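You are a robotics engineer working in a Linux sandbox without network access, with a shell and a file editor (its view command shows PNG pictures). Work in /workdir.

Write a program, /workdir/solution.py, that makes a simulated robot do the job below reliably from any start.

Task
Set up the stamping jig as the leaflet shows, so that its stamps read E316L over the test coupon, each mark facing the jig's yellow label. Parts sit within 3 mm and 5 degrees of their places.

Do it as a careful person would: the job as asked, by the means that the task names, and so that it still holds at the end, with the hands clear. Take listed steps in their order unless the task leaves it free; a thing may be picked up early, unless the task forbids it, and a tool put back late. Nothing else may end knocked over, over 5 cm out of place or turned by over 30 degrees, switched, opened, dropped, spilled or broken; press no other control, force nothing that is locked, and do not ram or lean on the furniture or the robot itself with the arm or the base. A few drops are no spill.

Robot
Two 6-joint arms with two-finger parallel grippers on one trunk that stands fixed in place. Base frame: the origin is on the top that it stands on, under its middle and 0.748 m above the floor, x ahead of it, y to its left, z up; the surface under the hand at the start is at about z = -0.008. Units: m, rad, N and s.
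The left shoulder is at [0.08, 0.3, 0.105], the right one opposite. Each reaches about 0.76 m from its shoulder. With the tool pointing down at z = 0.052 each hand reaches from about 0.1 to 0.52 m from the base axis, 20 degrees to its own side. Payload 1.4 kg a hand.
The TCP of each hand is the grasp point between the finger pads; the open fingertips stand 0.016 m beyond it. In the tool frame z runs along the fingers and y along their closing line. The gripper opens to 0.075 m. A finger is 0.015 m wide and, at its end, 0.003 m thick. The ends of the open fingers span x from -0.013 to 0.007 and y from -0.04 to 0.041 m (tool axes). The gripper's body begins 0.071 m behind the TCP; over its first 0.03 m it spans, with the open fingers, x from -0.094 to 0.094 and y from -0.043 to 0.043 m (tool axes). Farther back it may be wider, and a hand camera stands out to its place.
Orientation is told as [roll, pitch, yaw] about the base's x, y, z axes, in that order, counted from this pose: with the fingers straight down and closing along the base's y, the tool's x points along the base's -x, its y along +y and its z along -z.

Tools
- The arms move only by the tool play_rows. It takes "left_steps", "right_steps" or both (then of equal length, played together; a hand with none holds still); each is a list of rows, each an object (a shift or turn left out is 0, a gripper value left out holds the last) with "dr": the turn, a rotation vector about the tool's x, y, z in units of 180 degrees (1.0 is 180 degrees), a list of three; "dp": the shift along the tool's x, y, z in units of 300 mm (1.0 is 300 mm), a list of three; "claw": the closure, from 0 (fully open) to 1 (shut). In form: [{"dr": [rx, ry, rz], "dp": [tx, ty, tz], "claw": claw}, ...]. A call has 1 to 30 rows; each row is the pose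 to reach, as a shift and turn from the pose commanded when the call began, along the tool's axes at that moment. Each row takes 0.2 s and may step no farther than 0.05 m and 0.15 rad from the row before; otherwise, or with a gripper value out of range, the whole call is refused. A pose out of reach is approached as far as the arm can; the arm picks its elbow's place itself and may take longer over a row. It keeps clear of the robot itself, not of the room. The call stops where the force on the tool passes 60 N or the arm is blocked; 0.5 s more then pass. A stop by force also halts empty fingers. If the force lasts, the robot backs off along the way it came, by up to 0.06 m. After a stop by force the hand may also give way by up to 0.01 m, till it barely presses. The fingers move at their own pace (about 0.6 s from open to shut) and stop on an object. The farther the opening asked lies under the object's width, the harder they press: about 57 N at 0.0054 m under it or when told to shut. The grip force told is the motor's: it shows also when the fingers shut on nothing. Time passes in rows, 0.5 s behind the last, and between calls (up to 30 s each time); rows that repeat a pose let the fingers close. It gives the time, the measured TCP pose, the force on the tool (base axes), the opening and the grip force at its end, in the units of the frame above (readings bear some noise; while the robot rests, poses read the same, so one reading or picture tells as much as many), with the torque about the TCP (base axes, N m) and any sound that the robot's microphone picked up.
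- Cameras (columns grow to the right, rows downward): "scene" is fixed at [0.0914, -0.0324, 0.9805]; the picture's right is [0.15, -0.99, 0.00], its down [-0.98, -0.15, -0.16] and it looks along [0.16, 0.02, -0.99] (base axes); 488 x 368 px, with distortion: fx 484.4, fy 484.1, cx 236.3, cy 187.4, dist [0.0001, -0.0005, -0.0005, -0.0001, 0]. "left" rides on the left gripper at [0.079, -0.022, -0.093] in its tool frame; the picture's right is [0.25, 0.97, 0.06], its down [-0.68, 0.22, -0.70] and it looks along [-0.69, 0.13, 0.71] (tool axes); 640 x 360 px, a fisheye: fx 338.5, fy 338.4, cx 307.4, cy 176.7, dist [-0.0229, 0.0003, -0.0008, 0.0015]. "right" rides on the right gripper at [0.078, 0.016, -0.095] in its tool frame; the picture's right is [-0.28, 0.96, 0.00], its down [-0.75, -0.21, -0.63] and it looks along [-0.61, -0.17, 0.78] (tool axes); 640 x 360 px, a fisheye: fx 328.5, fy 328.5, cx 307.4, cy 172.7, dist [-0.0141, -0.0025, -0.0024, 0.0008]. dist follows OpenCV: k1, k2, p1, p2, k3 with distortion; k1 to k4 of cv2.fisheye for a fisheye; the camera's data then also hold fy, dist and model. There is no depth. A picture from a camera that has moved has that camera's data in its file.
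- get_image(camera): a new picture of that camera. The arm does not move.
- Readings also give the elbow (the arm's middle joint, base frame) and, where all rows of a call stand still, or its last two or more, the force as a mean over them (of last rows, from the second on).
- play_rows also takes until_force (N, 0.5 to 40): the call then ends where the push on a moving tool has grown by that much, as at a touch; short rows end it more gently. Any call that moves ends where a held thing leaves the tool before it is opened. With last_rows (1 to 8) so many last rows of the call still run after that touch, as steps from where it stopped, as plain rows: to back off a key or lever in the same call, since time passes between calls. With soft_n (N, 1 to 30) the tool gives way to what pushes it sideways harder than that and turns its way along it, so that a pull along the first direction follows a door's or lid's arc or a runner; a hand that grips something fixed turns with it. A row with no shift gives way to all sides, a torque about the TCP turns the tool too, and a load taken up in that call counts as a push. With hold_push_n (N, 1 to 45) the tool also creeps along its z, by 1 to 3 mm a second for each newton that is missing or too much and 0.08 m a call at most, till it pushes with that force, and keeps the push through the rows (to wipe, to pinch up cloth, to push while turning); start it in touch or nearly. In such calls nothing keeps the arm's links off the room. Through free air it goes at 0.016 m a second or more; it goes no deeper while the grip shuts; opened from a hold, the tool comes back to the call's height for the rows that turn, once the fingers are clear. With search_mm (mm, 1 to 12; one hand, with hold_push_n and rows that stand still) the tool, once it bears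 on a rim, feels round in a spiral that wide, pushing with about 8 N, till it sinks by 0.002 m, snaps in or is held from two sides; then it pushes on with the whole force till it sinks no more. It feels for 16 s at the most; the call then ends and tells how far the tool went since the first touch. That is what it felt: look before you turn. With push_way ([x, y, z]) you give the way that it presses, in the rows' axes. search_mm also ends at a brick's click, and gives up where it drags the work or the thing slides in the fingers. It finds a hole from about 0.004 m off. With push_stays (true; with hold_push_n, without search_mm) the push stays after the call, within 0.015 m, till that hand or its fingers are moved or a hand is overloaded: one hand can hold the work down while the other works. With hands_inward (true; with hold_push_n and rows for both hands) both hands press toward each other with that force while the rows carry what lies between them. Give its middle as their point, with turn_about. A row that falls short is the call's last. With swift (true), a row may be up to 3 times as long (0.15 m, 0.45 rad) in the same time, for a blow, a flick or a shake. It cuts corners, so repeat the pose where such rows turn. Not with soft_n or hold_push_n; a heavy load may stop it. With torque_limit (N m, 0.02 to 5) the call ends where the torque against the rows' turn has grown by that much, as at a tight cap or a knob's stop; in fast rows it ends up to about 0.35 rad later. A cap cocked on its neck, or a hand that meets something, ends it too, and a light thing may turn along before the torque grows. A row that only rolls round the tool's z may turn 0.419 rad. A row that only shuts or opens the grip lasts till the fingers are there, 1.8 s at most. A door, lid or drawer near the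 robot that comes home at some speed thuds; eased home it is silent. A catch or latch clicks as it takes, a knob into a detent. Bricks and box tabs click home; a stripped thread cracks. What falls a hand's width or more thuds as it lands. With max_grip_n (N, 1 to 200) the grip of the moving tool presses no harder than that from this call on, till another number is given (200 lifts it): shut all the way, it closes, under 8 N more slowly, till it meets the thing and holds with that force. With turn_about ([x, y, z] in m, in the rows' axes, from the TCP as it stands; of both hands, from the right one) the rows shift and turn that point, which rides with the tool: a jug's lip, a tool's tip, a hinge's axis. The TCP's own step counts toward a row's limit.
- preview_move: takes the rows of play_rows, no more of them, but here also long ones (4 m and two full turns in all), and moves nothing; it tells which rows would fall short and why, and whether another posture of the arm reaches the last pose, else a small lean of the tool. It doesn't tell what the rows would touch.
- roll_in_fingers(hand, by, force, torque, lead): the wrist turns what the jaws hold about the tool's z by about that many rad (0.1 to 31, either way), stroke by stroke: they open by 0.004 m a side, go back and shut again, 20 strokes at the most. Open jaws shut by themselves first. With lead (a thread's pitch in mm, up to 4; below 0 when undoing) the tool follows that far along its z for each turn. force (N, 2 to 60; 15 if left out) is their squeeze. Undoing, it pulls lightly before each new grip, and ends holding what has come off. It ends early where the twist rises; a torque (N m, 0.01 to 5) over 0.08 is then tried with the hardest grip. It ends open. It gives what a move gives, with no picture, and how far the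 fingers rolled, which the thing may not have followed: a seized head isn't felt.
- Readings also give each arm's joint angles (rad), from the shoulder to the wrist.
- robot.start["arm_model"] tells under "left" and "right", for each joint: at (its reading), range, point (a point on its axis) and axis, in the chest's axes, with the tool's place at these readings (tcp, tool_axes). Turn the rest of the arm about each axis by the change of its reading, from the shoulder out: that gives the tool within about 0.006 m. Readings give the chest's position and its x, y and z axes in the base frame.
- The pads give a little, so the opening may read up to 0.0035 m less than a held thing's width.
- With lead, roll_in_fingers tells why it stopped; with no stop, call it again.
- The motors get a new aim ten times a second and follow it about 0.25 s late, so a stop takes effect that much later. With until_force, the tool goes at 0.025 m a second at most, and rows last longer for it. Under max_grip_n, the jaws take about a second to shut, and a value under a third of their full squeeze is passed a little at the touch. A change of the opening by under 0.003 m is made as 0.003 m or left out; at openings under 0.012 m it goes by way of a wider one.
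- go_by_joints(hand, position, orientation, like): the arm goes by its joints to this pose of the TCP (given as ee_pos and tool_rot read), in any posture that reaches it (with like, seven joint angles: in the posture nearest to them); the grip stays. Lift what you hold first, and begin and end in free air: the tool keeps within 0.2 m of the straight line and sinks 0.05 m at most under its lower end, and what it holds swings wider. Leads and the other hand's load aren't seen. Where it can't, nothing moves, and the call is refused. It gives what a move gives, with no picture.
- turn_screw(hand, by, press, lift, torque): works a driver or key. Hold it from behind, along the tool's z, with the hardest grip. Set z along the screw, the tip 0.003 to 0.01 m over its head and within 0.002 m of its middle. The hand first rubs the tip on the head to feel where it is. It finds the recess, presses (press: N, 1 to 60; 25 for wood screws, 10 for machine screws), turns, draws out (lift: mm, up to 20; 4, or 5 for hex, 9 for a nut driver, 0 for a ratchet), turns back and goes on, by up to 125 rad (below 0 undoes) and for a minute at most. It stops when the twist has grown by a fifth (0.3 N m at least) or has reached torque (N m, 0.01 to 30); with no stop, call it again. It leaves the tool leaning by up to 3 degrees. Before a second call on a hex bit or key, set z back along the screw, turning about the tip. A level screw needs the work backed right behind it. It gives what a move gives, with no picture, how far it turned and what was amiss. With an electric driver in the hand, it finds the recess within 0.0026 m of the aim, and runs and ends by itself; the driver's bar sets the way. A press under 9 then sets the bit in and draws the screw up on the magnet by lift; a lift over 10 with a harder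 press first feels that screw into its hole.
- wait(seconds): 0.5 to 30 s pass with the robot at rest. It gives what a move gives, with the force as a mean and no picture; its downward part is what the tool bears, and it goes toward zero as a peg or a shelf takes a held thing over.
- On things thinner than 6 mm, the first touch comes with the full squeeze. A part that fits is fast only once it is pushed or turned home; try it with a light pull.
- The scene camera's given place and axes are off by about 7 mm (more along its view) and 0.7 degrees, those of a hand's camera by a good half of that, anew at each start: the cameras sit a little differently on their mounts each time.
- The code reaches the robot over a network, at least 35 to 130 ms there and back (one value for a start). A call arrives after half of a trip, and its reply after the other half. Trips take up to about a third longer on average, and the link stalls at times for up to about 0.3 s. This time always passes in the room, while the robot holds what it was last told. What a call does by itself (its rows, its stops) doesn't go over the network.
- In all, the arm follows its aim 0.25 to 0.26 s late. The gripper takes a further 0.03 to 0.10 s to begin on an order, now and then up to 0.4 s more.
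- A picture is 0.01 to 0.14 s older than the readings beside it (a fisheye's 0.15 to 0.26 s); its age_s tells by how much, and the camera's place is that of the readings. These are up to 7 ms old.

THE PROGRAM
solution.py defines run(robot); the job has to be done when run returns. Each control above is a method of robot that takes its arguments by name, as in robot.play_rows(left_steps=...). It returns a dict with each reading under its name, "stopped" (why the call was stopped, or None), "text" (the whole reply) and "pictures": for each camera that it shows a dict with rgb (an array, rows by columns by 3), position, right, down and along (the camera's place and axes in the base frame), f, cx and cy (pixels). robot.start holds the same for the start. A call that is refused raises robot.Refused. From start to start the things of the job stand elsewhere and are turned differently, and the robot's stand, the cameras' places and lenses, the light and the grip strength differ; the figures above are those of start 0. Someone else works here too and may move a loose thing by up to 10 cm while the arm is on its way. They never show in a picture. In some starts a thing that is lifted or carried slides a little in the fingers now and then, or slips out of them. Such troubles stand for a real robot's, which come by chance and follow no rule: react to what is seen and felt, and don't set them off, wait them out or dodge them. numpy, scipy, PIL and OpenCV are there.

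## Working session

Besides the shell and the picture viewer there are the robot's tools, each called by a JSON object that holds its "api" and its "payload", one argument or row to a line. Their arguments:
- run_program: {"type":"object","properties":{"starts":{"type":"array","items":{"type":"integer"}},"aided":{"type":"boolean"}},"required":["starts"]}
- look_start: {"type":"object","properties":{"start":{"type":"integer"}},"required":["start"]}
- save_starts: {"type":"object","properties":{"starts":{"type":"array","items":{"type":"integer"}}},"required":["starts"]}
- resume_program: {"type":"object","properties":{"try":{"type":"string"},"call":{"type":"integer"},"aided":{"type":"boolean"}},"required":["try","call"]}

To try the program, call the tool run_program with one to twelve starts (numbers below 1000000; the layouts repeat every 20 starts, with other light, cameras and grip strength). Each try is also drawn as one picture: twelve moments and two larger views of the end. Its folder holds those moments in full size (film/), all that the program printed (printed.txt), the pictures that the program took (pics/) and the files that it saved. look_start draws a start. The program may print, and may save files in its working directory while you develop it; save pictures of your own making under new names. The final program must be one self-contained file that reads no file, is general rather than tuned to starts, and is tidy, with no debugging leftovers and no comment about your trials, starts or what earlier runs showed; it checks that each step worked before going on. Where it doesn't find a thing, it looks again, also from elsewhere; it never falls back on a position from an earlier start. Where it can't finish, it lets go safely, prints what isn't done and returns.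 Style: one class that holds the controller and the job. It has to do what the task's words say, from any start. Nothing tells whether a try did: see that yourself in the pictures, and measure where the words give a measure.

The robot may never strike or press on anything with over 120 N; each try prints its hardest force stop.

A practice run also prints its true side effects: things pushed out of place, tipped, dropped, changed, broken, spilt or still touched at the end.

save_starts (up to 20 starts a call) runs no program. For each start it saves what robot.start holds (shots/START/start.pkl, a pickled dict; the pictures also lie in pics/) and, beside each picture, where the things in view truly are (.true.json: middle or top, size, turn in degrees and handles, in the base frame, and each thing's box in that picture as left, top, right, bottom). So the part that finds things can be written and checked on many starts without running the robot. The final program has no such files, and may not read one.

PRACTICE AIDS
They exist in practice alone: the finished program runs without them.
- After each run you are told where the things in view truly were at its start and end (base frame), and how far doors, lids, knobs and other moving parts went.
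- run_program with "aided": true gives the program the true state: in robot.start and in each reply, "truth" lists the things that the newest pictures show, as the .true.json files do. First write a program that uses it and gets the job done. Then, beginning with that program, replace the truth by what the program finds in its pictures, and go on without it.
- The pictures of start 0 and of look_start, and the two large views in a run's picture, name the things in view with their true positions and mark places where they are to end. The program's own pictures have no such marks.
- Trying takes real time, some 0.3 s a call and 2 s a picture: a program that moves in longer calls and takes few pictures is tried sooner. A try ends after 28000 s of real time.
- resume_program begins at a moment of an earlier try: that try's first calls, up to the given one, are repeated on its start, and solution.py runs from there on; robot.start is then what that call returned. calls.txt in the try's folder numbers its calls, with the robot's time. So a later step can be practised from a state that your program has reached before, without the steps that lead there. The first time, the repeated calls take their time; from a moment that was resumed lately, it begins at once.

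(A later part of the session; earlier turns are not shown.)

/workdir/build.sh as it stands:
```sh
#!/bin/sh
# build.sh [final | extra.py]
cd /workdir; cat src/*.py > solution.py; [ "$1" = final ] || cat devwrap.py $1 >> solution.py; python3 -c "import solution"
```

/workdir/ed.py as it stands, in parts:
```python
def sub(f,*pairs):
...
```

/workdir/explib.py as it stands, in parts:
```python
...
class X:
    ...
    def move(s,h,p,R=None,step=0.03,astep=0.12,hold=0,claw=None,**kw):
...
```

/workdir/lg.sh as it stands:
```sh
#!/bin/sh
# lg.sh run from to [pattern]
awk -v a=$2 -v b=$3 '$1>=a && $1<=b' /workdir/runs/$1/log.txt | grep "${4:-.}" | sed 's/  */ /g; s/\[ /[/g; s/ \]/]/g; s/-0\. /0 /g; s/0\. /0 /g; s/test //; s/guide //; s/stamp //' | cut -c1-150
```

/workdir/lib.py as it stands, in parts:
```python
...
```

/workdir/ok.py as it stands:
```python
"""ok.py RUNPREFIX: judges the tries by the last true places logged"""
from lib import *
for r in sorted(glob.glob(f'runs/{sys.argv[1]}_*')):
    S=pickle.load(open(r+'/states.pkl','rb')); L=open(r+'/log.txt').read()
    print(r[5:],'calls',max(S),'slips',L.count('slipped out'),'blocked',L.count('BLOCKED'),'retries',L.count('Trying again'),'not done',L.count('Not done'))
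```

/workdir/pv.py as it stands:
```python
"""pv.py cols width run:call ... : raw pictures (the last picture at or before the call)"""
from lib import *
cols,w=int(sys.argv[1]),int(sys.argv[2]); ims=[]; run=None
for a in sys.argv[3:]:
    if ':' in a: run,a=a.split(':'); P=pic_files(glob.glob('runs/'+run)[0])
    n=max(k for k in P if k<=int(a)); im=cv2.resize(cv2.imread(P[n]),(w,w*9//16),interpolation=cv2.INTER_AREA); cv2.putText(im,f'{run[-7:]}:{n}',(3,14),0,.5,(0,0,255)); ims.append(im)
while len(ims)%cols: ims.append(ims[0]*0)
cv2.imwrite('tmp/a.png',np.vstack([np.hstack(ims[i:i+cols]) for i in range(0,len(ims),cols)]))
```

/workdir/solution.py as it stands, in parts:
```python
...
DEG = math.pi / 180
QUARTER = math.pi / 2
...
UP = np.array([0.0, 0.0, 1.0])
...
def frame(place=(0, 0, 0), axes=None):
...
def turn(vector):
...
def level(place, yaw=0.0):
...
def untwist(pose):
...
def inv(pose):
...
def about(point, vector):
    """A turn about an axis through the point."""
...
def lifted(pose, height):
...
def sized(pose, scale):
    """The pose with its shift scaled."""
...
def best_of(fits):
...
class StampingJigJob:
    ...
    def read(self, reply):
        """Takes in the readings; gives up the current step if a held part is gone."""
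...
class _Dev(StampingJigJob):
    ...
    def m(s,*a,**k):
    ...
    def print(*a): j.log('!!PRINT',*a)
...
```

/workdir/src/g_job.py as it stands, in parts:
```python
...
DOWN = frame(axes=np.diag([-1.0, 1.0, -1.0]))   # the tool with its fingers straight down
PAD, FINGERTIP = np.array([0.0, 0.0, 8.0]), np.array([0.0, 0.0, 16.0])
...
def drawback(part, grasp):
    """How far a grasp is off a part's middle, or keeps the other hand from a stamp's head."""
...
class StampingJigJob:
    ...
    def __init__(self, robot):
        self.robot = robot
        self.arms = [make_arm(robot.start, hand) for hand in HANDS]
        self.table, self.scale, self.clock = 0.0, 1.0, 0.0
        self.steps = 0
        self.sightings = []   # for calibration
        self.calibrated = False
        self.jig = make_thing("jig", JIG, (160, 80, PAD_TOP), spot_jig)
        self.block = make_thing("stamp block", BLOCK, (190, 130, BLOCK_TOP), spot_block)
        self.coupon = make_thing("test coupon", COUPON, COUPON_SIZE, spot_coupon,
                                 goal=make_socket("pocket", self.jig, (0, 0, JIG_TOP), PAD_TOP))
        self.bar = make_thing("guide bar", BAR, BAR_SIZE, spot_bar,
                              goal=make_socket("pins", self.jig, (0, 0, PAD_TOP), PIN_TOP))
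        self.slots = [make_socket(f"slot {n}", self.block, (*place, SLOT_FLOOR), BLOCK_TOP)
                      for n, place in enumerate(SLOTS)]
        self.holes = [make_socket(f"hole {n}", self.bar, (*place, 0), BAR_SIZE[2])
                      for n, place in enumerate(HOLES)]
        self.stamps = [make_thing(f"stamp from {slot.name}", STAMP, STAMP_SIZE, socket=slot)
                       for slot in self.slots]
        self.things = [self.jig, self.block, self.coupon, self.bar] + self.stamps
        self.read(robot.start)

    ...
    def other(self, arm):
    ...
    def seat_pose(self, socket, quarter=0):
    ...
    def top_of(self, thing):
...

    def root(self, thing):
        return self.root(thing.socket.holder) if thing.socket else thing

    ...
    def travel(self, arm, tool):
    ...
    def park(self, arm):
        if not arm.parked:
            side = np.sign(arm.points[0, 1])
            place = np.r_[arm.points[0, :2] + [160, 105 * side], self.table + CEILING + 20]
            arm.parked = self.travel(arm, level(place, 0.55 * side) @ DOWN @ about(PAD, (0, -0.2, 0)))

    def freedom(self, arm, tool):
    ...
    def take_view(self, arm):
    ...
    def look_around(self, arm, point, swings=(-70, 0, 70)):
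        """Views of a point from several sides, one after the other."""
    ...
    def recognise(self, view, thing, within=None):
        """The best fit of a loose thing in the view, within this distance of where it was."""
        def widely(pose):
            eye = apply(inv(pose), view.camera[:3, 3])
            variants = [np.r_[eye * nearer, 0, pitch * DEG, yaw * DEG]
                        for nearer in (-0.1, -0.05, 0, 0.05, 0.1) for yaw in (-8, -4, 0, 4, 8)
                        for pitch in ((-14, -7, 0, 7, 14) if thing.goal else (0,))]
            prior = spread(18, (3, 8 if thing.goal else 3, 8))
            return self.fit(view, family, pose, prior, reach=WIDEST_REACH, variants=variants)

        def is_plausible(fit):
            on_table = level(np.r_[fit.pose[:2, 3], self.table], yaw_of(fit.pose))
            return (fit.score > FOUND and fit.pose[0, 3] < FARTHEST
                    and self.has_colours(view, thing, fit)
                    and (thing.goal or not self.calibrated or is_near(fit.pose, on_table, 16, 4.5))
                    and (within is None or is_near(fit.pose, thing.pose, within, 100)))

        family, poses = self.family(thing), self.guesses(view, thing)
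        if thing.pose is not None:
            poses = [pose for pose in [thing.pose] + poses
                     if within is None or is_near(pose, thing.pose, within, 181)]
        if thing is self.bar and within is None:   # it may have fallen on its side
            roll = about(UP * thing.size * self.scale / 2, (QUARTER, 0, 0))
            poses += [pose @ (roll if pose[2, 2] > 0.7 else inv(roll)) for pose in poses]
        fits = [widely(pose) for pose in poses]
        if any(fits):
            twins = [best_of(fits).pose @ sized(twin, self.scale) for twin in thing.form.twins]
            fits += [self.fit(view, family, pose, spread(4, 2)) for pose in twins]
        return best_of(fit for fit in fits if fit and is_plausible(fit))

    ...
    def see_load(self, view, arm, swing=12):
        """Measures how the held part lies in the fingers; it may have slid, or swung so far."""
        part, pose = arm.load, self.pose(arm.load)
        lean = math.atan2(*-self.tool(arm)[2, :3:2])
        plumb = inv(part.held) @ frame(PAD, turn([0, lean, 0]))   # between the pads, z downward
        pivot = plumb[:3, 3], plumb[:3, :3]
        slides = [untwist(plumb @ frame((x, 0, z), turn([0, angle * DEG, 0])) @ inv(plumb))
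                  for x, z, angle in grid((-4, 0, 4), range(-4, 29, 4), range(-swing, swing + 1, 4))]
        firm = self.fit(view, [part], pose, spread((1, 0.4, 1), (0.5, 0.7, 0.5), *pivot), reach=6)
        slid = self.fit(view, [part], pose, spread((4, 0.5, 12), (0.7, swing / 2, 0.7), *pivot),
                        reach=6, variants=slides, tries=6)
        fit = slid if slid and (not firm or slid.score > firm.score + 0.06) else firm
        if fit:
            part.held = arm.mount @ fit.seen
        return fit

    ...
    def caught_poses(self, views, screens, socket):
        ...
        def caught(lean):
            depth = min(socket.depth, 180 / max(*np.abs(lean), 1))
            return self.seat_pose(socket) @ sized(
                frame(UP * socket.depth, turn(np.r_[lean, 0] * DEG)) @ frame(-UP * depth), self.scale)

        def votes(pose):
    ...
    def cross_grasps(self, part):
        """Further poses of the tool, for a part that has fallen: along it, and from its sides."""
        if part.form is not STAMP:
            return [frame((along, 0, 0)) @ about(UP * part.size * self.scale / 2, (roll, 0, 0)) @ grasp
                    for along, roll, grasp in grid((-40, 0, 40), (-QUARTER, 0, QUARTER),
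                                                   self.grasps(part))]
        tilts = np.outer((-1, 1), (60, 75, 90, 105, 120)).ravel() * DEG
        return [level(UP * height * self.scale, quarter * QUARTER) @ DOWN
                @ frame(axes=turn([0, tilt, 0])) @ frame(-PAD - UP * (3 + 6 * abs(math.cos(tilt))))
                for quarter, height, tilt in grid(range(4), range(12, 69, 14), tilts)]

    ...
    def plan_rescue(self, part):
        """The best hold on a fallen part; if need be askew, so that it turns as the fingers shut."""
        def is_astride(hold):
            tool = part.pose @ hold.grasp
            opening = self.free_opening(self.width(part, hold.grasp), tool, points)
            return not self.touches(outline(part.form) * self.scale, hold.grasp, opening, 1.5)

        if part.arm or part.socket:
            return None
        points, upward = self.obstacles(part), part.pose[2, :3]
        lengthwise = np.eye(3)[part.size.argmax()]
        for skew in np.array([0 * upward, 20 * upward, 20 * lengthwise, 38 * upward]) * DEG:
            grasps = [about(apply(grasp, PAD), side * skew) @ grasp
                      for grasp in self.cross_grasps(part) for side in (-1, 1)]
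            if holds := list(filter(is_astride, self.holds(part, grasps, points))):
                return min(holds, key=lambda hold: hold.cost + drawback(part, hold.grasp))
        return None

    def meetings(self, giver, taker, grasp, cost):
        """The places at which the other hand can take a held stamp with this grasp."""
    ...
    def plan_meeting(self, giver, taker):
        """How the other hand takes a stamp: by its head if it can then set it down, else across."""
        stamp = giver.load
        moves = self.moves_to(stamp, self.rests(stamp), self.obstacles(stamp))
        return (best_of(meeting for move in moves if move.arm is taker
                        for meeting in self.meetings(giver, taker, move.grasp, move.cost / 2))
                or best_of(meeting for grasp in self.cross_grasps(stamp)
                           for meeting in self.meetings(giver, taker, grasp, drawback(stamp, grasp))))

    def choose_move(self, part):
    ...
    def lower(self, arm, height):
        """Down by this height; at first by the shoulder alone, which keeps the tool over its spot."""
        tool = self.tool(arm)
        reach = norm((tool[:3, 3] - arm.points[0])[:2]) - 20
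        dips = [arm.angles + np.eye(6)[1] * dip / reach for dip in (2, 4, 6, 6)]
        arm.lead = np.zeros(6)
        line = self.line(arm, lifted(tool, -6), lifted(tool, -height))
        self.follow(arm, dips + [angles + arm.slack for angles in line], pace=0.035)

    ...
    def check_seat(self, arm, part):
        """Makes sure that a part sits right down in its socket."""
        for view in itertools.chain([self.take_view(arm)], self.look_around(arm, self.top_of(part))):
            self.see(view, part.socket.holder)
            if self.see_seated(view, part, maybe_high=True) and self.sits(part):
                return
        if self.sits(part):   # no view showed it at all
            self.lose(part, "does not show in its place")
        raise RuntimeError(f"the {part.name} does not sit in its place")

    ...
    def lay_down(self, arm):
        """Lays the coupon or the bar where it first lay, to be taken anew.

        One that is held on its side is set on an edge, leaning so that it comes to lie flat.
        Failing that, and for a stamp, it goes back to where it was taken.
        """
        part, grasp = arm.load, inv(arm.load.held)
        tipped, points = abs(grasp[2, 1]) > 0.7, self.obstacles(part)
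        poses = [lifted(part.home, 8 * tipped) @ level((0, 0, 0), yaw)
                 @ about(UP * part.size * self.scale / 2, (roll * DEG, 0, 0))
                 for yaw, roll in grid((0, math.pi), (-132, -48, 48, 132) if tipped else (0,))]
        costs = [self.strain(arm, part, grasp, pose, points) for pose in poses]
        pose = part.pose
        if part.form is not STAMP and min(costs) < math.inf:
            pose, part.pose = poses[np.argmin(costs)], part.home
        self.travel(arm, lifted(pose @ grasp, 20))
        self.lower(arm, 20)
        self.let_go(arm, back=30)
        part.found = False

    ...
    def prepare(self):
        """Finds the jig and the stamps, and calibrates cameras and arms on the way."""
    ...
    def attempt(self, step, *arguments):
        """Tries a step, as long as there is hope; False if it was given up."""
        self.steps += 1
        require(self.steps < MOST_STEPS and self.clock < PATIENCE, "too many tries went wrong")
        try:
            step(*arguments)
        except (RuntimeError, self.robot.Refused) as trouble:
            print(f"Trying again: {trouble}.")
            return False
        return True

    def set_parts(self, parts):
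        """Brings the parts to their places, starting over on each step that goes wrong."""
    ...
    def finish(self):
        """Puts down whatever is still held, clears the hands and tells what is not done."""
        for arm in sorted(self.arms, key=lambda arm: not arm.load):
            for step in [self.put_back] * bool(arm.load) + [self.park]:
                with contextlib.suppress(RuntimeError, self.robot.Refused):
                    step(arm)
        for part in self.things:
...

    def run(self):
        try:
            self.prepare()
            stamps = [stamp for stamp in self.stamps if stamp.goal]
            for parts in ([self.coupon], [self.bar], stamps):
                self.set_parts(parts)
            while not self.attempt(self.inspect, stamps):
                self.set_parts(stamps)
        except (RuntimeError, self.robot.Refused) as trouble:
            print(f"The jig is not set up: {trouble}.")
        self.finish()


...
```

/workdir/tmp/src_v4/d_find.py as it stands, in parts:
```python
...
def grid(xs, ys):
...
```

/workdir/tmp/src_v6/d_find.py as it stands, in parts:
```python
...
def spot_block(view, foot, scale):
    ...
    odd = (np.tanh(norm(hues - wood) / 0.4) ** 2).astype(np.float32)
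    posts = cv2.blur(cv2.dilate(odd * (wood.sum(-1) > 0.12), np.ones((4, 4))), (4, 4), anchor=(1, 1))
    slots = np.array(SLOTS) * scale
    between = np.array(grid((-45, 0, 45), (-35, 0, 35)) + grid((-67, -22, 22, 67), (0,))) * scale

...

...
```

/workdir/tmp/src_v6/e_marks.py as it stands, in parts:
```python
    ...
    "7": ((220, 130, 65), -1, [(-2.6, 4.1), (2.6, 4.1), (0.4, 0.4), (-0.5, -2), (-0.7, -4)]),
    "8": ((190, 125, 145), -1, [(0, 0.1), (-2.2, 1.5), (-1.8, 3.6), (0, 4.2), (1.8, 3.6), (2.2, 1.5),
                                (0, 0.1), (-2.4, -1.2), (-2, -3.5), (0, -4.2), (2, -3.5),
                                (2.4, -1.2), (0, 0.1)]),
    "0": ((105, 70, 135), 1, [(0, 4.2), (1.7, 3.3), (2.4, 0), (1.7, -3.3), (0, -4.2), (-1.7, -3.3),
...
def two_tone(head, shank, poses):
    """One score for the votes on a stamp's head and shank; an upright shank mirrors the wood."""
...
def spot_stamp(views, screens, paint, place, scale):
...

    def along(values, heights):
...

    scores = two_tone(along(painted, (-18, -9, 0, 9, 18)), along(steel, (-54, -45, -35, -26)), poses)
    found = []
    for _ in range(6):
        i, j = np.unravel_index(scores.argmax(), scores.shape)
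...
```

```bash
cd /workdir; cp -r src tmp/src_v7; python3 ok.py 025; grep -h "PRINT\|STOP" runs/025_*/log.txt | cut -c1-140; cat runs/025_start45/printed.txt | head -5
```

```text
025_start40 calls 379 slips 0 blocked 2 retries 0 not done 0
025_start41 calls 354 slips 0 blocked 0 retries 0 not done 0
025_start42 calls 385 slips 1 blocked 0 retries 1 not done 0
025_start43 calls 419 slips 0 blocked 0 retries 0 not done 0
025_start44 calls 348 slips 0 blocked 1 retries 0 not done 0
025_start45 calls 372 slips 0 blocked 0 retries 0 not done 0
025_start46 calls 351 slips 1 blocked 0 retries 1 not done 0
025_start47 calls 350 slips 0 blocked 0 retries 0 not done 0
025_start48 calls 373 slips 0 blocked 3 retries 0 not done 0
025_start49 calls 415 slips 0 blocked 1 retries 1 not done 0
 320   !!STOP play_rows stopped in row 6 (right hand): the held thing left the tool; the commanded pose is now the measured one
 320  !!PRINT Trying again: the stamp 3 has slipped out of the fingers.
 120   !!STOP play_rows stopped in row 8 (left hand): the held thing left the tool; the commanded pose is now the measured one
 120  !!PRINT Trying again: the guide bar has slipped out of the fingers.
 293  !!PRINT Trying again: something is in the way of the left hand.
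```

View /workdir/runs/025_start45/film.png

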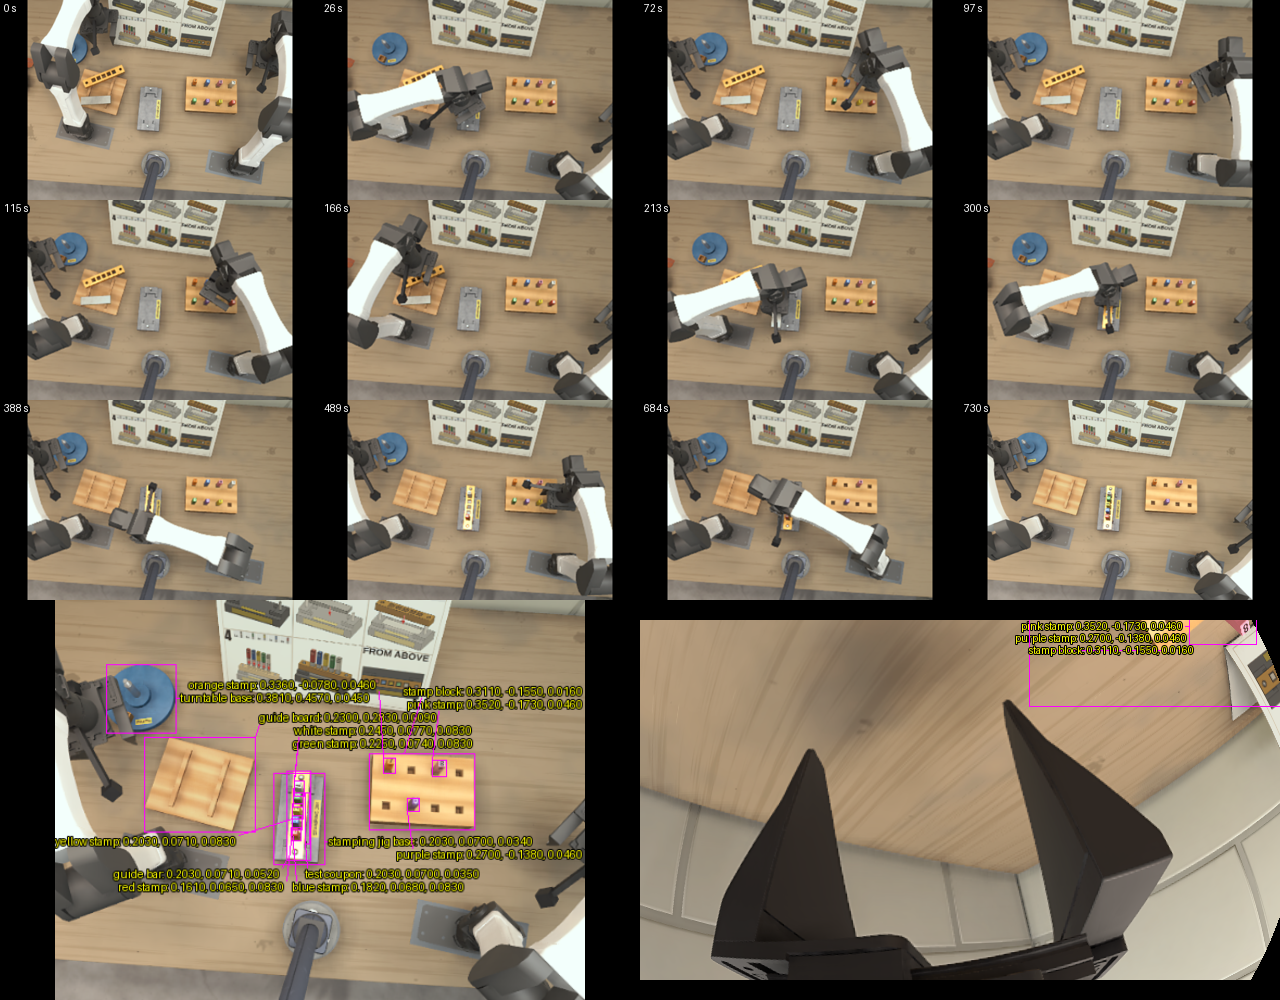

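```bash
cd /workdir; ./lg.sh 025_start49 276 300 | grep -v "other hand" | cut -c1-120; python3 pv.py 3 520 025_start49:282 286 298; ./build.sh final; awk 'length>100{print FILENAME": "FNR": "length}' src/*.py; python3 -m pyflakes solution.py 2>&1 | head; python3 - <<'E'
import ast,re
s=open('/workdir/solution.py').read(); t=ast.parse(s)
names=[n.name for n in ast.walk(t) if isinstance(n,ast.FunctionDef)]+[x.id for n in t.body if isinstance(n,ast.Assign) for x in ast.walk(n.targets[0]) if isinstance(x,ast.Name)]
print([n for n in names if len(re.findall(r'\b'+n+r'\b',s))<2], len(s.split('\n')))
E
```

```text
 276 LOWER in L [-0.4 -0.1 21.8 -0.2 -0.2 0.2] -> [0.3 -0.8 3.6 -0.2 -0.2 0.2] F 3.5
 277 load [0.26, 0.27] [0 -0.1 0 0 0 -0.1] foot [-0.1 0 -0.] open 10.8
 280 CHECK_SEAT L
 281 see jig 0.41 [0 0.1 -1. -0.1 0 -0.]
 281 seat bar 0.41 [-0.1 0.3 0.1 0.1 0 -0.] 
 281 seat L 0.27 [0.1 -0.2 0.3 0.4 -0.1 -0.] CHECK
 281 plan 1 ('left', 6.9, 'hole 2', 0, 'tilt', -25, 'k', 2) 0.1
 282 PICK 1
 285 see block 0.48 0.49 [-1.5 -0.5 0.7 0.1 0.3 -0.3]
 285 seat 1 0.41 [-0.1 0 0.2 -0.2 0.2 -2.3] 
 288 see block 0.42 0.43 [-0.2 1.9 -1.4 0.2 0 -0.2]
 288 seat 1 0.35 [-0.1 0.1 0.2 -0.3 0.3 -3.9] 
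 293 !!PRINT Trying again: something is in the way of the left hand.
 293 plan 1 ('right', 8.2, 'hole 2', 0, 'tilt', -10, 'k', -1) 0.2
 297 PICK 1
 300 see block 0.46 0.46 [-1.2 -3. -0.3 -0.3 -0.6 0.1]
 300 seat 1 0.39 [0 -0.2 0.1 -0.2 -0.1 -2.8] 
src/d_find.py: 115: 101
src/e_marks.py: 16: 101
src/e_marks.py: 109: 101
src/f_arm.py: 42: 103
src/f_arm.py: 112: 101
src/g_job.py: 261: 102
src/g_job.py: 496: 101
src/g_job.py: 588: 102
src/g_job.py: 708: 103
src/g_job.py: 806: 101
src/g_job.py: 850: 102
src/g_job.py: 991: 102
src/g_job.py: 1065: 101
python3.13: No module named pyflakes
['__init__'] 2037
```

View /workdir/tmp/a.png

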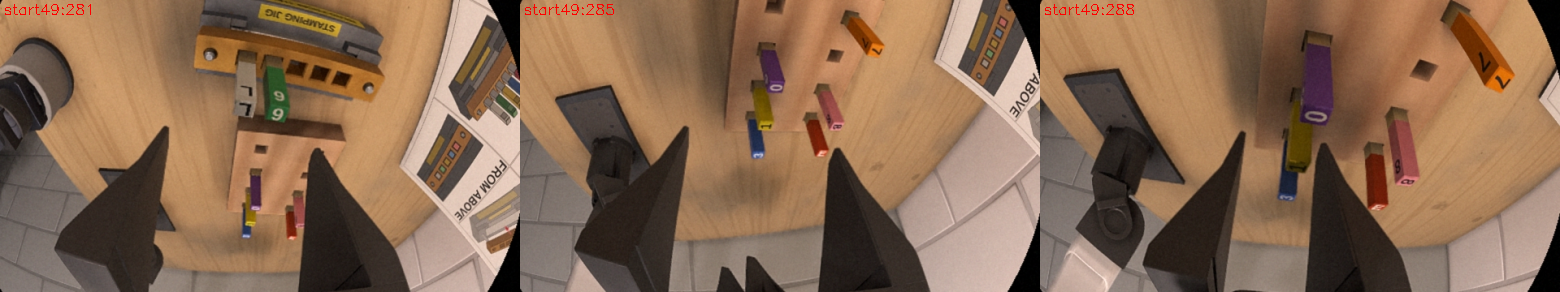

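```bash
cd /workdir; sed -n 1,40p src/a_geom.py; cat src/f_arm.py
```

```text
"""Sets up the stamping jig: coupon into the pocket, guide bar onto the pins, stamps E316L.

The parts are found by colour, then measured by fitting their edges in the hand cameras'
pictures. The same fits calibrate the arms, whose readings are off by some degrees.
Lengths are in millimetres, angles in radians, poses are 4 x 4 matrices.
"""
import contextlib
import functools
import itertools
import math
from types import SimpleNamespace as Record

import cv2
import numpy as np
from scipy import ndimage
from scipy.optimize import least_squares, linear_sum_assignment
from scipy.spatial import ConvexHull
from scipy.spatial.transform import Rotation

DEG = math.pi / 180
QUARTER = math.pi / 2
HANDS = ("left", "right")
UP = np.array([0.0, 0.0, 1.0])


# ---------------------------------------------------------------- geometry

def frame(place=(0, 0, 0), axes=None):
    pose = np.eye(4)
    pose[:3, 3] = place
    if axes is not None:
        pose[:3, :3] = axes
    return pose


def turn(vector):
    return cv2.Rodrigues(np.asarray(vector, float))[0]


def level(place, yaw=0.0):
# ---------------------------------------------------------------- the arms
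# Six joints move: base, shoulder, elbow, wrist pitch, wrist yaw and roll.

JOINTS = [0, 1, 3, 4, 5, 6]
WIDE_OPEN = 75.0
SQUARE_POSTURE = np.array([0, 0, QUARTER, QUARTER, QUARTER, 0])
FRICTION = np.array([4.5, 8.0, 7.0, 5.0, 7.0, 6.0]) / 1000   # how far a joint trails its aim
SCATTER = np.array([2.0, 2.5, 2.0, 1.5, 1.5, 2.0]) / 1000    # by how much it misses a small step
BACKLASH = np.array([0.2, 0.05, 0.03, 0.02, 0.04, 0.1]) * DEG
LINK_LOADS = np.array([30.6, 18.5, 13.7]) / 1000             # N m for each mm that a link leans
GIVE = np.array([0.07, 0.22, 0.4]) * DEG                     # unmeasured bend for each N m


def link_moves(screws, turns):
    """How each link moves when the joints turn by so much; the turns may be stacked."""
    moves = [np.eye(4)]
    for screw, angle in zip(screws, np.moveaxis(turns, -1, 0)[..., None, None]):
        moves.append(moves[-1] @ (np.eye(4) + np.sin(angle) * screw
                                  + (1 - np.cos(angle)) * screw @ screw))
    return np.array(moves[1:])


def make_arm(start, hand):
    """An arm's model, restated for the posture in which its links are square to each other."""
    model = start["arm_model"][hand]
    at, limits, points, axes = (np.array(model[key])[JOINTS]
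                                for key in ("at", "range", "point", "axis"))
    points, axes = points * 1000, axes / norm(axes)[:, None]
    screws = np.zeros((6, 4, 4))
    screws[:, :3, :3] = np.cross(np.eye(3), axes[:, None])
    screws[:, :3, 3] = np.cross(points, axes)
    moves = told_pose(start["chest position"], start["chest axes"]) @ link_moves(
        screws, SQUARE_POSTURE - at)
    limits[2, 0] = max(limits[2, 0], 0.6)   # never stretch the elbow right out
    return Record(hand=hand, limits=limits, screws=moves @ screws @ inv(moves),
                  points=np.array([apply(*pair) for pair in zip(moves, points)]),
                  signs=np.sign(np.einsum("jab,jb->j", moves[:, :3, :3], axes)),
                  home=moves[-1] @ told_pose(model["tcp"], model["tool_axes"]),
                  angles=at, aim=at, aim_known=False, offsets=np.zeros(6), slack=np.zeros(6),
                  friction=FRICTION, lead=np.zeros(6), droop=np.zeros(6), parked=False,
                  lens=start["pictures"][hand], mount=None, opening=WIDE_OPEN, load=None,
                  mishaps=[], barred=[])   # tool poses where a step failed, or the robot is in the way


def read_tool(arm, angles):
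    """The tool's pose as the robot reckons it from these angles."""
    return link_moves(arm.screws, np.asarray(angles) - SQUARE_POSTURE)[-1] @ arm.home


def rows_to(arm, aims, claw=None):
    """The rows that take the arm from its last command through these joint aims."""
    steps = untwist(inv(read_tool(arm, arm.aim)) @ read_tool(arm, aims))
    return [{"dp": (step[:3] / 300).tolist(), "dr": (step[3:] / math.pi).tolist(),
             **({} if claw is None else {"claw": claw})} for step in steps]


def sag(arm, angles):
    pitches = np.cumsum((angles - SQUARE_POSTURE)[..., 1:4], -1)
    spans = np.diff(arm.points[[1, 2, 3, 5]], axis=0)
    leans = spans[:, 0] * np.cos(pitches) + spans[:, 2] * np.sin(pitches)
    return (leans * LINK_LOADS) @ np.tril(np.ones((3, 3))) * GIVE @ np.eye(6)[1:4]


def true_tool(arm, angles):
    return read_tool(arm, angles + arm.offsets + sag(arm, angles))


def angles_for(arm, tool):
    """The readings at which the tool truly has this pose; past the limits if out of reach."""
    base, shoulder, elbow, wrist, yaw_point, roll_point = arm.points
    crossing = np.r_[roll_point[:2], yaw_point[2]]
    move = tool @ inv(arm.home)
    target = apply(move, crossing) - base
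    bearing = math.atan2(target[1], target[0])
    rest = turn([0, 0, -bearing]) @ move[:3, :3]
    pitch, yaw = math.atan2(rest[0, 2], rest[2, 2]), -math.asin(np.clip(rest[1, 2], -1, 1))
    reach = (turn([0, 0, -bearing]) @ target + base - shoulder
             + turn([0, pitch, 0]) @ (wrist - crossing))[::2]
    upper, fore = norm((elbow - shoulder)[::2]), norm((wrist - elbow)[::2])
    bend = math.acos(np.clip((reach @ reach - upper ** 2 - fore ** 2) / (2 * upper * fore), -1, 1))
    lift = math.atan2(*reach) - math.atan2(fore * math.sin(bend), upper + fore * math.cos(bend))
    bend -= math.atan2(*(wrist - elbow)[::2])
    turns = [bearing, lift, bend, pitch - lift - bend, yaw, math.atan2(rest[1, 0], rest[1, 1])]
    angles = SQUARE_POSTURE + arm.signs * turns - arm.offsets
    return angles - sag(arm, angles - sag(arm, angles))


def leeway(arm, angles):
    """How far the nearest joint is from its limit."""
    return np.minimum(angles - arm.limits[:, 0], arm.limits[:, 1] - angles).min()


def calibrate(arms, sightings, table, scale):
    """Sets the arms' joint offsets from sightings of level things; gives table height and scale.

    Sightings with the same key show one thing at one place.
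    """
    keys = list(dict.fromkeys(s.key for s in sightings))
    latest = {s.key: [*s.pose[:2, 3], yaw_of(s.pose)] for s in sightings}
    arm_noise = inv(spread(0.6, 0.2))
    groups = []
    for number, arm in enumerate(arms):
        rows = [(s.angles + sag(arm, s.angles), keys.index(s.key), s.seen,
                 np.linalg.cholesky(inv(inv(s.firmness) + arm_noise)))
                for s in sightings if s.arm is arm]
        if rows:
            groups.append((number, arm, *map(np.array, zip(*rows))))

    def misfits(values):
        offsets, (height, size), places = values[:12].reshape(2, 6), values[12:14], values[14:]
        poses = np.array([level((x, y, height), yaw) for x, y, yaw in places.reshape(-1, 3)])
        parts = [offsets / (np.array([1.5, 1.5, 2, 2, 2, 4.5]) * DEG), height / 8, (size - 1) / 0.05]
        for number, arm, angles, which, seen, weights in groups:
            cameras = read_tool(arm, angles + offsets[number]) @ arm.mount
            errors = untwist(inv(cameras @ sized(seen, size)) @ poses[which])
            errors = np.einsum("na,nab->nb", errors, weights)
            parts.append(errors / (1 + norm(errors)[:, None] ** 2 / 16) ** 0.25)
        return np.concatenate([np.ravel(part) for part in parts])

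    start = np.concatenate([arm.offsets for arm in arms] + [[table, scale]] + list(latest.values()))
    values = least_squares(misfits, start, x_scale="jac", ftol=1e-4, max_nfev=25).x
    for arm, offsets in zip(arms, values[:12].reshape(2, 6)):
        arm.offsets = offsets
    return values[12], values[13]
```

```bash
cd /workdir; python3 - <<'E'
from ed import *
sub('d_find.py','''    posts = cv2.blur(cv2.dilate(odd * (wood.sum(-1) > 0.12), np.ones((4, 4))), (4, 4), anchor=(1, 1))
''','''    posts = cv2.dilate(odd * (wood.sum(-1) > 0.12), np.ones((4, 4)))
    posts = cv2.blur(posts, (4, 4), anchor=(1, 1))
''')
sub('e_marks.py','''(-1.8, 3.6), (0, 4.2), (1.8, 3.6), (2.2, 1.5),
                                (0, 0.1), (-2.4, -1.2), (-2, -3.5), (0, -4.2), (2, -3.5),
                                (2.4, -1.2), (0, 0.1)]),''','''(-1.8, 3.6), (0, 4.2), (1.8, 3.6),
                                (2.2, 1.5), (0, 0.1), (-2.4, -1.2), (-2, -3.5), (0, -4.2),
                                (2, -3.5), (2.4, -1.2), (0, 0.1)]),''',
'''    scores = two_tone(along(painted, (-18, -9, 0, 9, 18)), along(steel, (-54, -45, -35, -26)), poses)
    found = []
''','''    heads, shanks = along(painted, (-18, -9, 0, 9, 18)), along(steel, (-54, -45, -35, -26))
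    scores, found = two_tone(heads, shanks, poses), []
''')
sub('f_arm.py','''    """An arm's model, restated for the posture in which its links are square to each other."""
''','''    """An arm's model, restated for the posture in which its links are square to each other.

    Its mishaps are tool poses at which a step failed; barred ones are not to be tried again.
    """
''','''mishaps=[], barred=[])   # tool poses where a step failed, or the robot is in the way''','''mishaps=[], barred=[])''',
'''offsets / (np.array([1.5, 1.5, 2, 2, 2, 4.5]) * DEG), height''','''offsets / USUAL_OFFSETS, height''',
'''LINK_LOADS =''','''USUAL_OFFSETS = np.array([1.5, 1.5, 2, 2, 2, 4.5]) * DEG     # by how much a reading may be off
LINK_LOADS =''')
sub('g_job.py','''            arm.parked = self.travel(arm, level(place, 0.55 * side) @ DOWN @ about(PAD, (0, -0.2, 0)))
''','''            tool = level(place, 0.55 * side) @ DOWN @ about(PAD, (0, -0.2, 0))
            arm.parked = self.travel(arm, tool)
''','''        slides = [untwist(plumb @ frame((x, 0, z), turn([0, angle * DEG, 0])) @ inv(plumb))
                  for x, z, angle in grid((-4, 0, 4), range(-4, 29, 4), range(-swing, swing + 1, 4))]
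''','''        angles = np.arange(-swing, swing + 1, 4) * DEG
        slides = [untwist(plumb @ frame((x, 0, z), turn([0, angle, 0])) @ inv(plumb))
                  for x, z, angle in grid((-4, 0, 4), range(-4, 29, 4), angles)]
''','''            return self.seat_pose(socket) @ sized(
                frame(UP * socket.depth, turn(np.r_[lean, 0] * DEG)) @ frame(-UP * depth), self.scale)
''','''            seat = frame(UP * socket.depth, turn(np.r_[lean, 0] * DEG)) @ frame(-UP * depth)
            return self.seat_pose(socket) @ sized(seat, self.scale)
''','''            return [frame((along, 0, 0)) @ about(UP * part.size * self.scale / 2, (roll, 0, 0)) @ grasp
''','''            return [frame((along, 0, 0)) @ self.rolled(part, roll) @ grasp
''','''            roll = about(UP * thing.size * self.scale / 2, (QUARTER, 0, 0))
''','''            roll = self.rolled(thing, QUARTER)
''','''        poses = [lifted(part.home, 8 * tipped) @ level((0, 0, 0), yaw)
                 @ about(UP * part.size * self.scale / 2, (roll * DEG, 0, 0))
                 for yaw, roll in grid((0, math.pi), (-132, -48, 48, 132) if tipped else (0,))]
''','''        rolls = np.array([-132, -48, 48, 132] if tipped else [0]) * DEG
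        poses = [lifted(part.home, 8 * tipped) @ level((0, 0, 0), yaw) @ self.rolled(part, roll)
                 for yaw, roll in grid((0, math.pi), rolls)]
''','''    def root(self, thing):
''','''    def rolled(self, thing, angle):
        """A roll about the thing's x axis through its middle."""
        return about(UP * thing.size * self.scale / 2, (angle, 0, 0))

    def root(self, thing):
''','''        """The best hold on a fallen part; if need be askew, so that it turns as the fingers shut."""
''','''        """The best hold on a fallen part; if need be askew, which turns it as the fingers shut."""
''','''        return (best_of(meeting for move in moves if move.arm is taker
                        for meeting in self.meetings(giver, taker, move.grasp, move.cost / 2))
                or best_of(meeting for grasp in self.cross_grasps(stamp)
                           for meeting in self.meetings(giver, taker, grasp, drawback(stamp, grasp))))
''','''        by_head = (meeting for move in moves if move.arm is taker
                   for meeting in self.meetings(giver, taker, move.grasp, move.cost / 2))
        across = (meeting for grasp in self.cross_grasps(stamp)
                  for meeting in self.meetings(giver, taker, grasp, drawback(stamp, grasp)))
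        return best_of(by_head) or best_of(across)
''','''        """Down by this height; at first by the shoulder alone, which keeps the tool over its spot."""
''','''        """Down by this height; first by the shoulder alone, which keeps the tool over its spot."""
''','''        for view in itertools.chain([self.take_view(arm)], self.look_around(arm, self.top_of(part))):
''','''        from_elsewhere = self.look_around(arm, self.top_of(part))
        for view in itertools.chain([self.take_view(arm)], from_elsewhere):
''','''        self.robot = robot
''','''        self.robot = robot
        self.troubles = RuntimeError, ValueError, robot.Refused   # these end a step, not the job
''','''        except (RuntimeError, self.robot.Refused) as trouble:
            print(f"Trying''','''        except self.troubles as trouble:
            print(f"Trying''','''contextlib.suppress(RuntimeError, self.robot.Refused)''','''contextlib.suppress(*self.troubles)''',
'''            self.prepare()
''','''            while not self.calibrated:
                self.attempt(self.prepare)
''','''            while not self.attempt(self.inspect, stamps):
                self.set_parts(stamps)
        except (RuntimeError, self.robot.Refused) as trouble:
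''','''            while not (self.attempt(self.inspect, stamps) and all(map(self.is_in_place, stamps))):
                self.set_parts(stamps)
        except self.troubles as trouble:
''')
E
./build.sh; awk 'length>100{print FILENAME": "FNR": "length}' src/*.py; tail -c 60 src/f_arm.py | od -c | tail -3; ./build.sh final; python3 - <<'E'
import re
s=open('/workdir/solution.py').read()
print([s[m.end():m.end()+90].split('\n')[0][60:] for m in re.finditer(r'[^\n]\n{1,2}(?=# ------)',s)], len(re.findall(r'\n{4,}',s)), len(re.findall(r' \n',s)))
E
./build.sh
```

```text
0000040   r   n       v   a   l   u   e   s   [   1   2   ]   ,       v
0000060   a   l   u   e   s   [   1   3   ]  \n  \n  \n
0000074
[] 0 0
```

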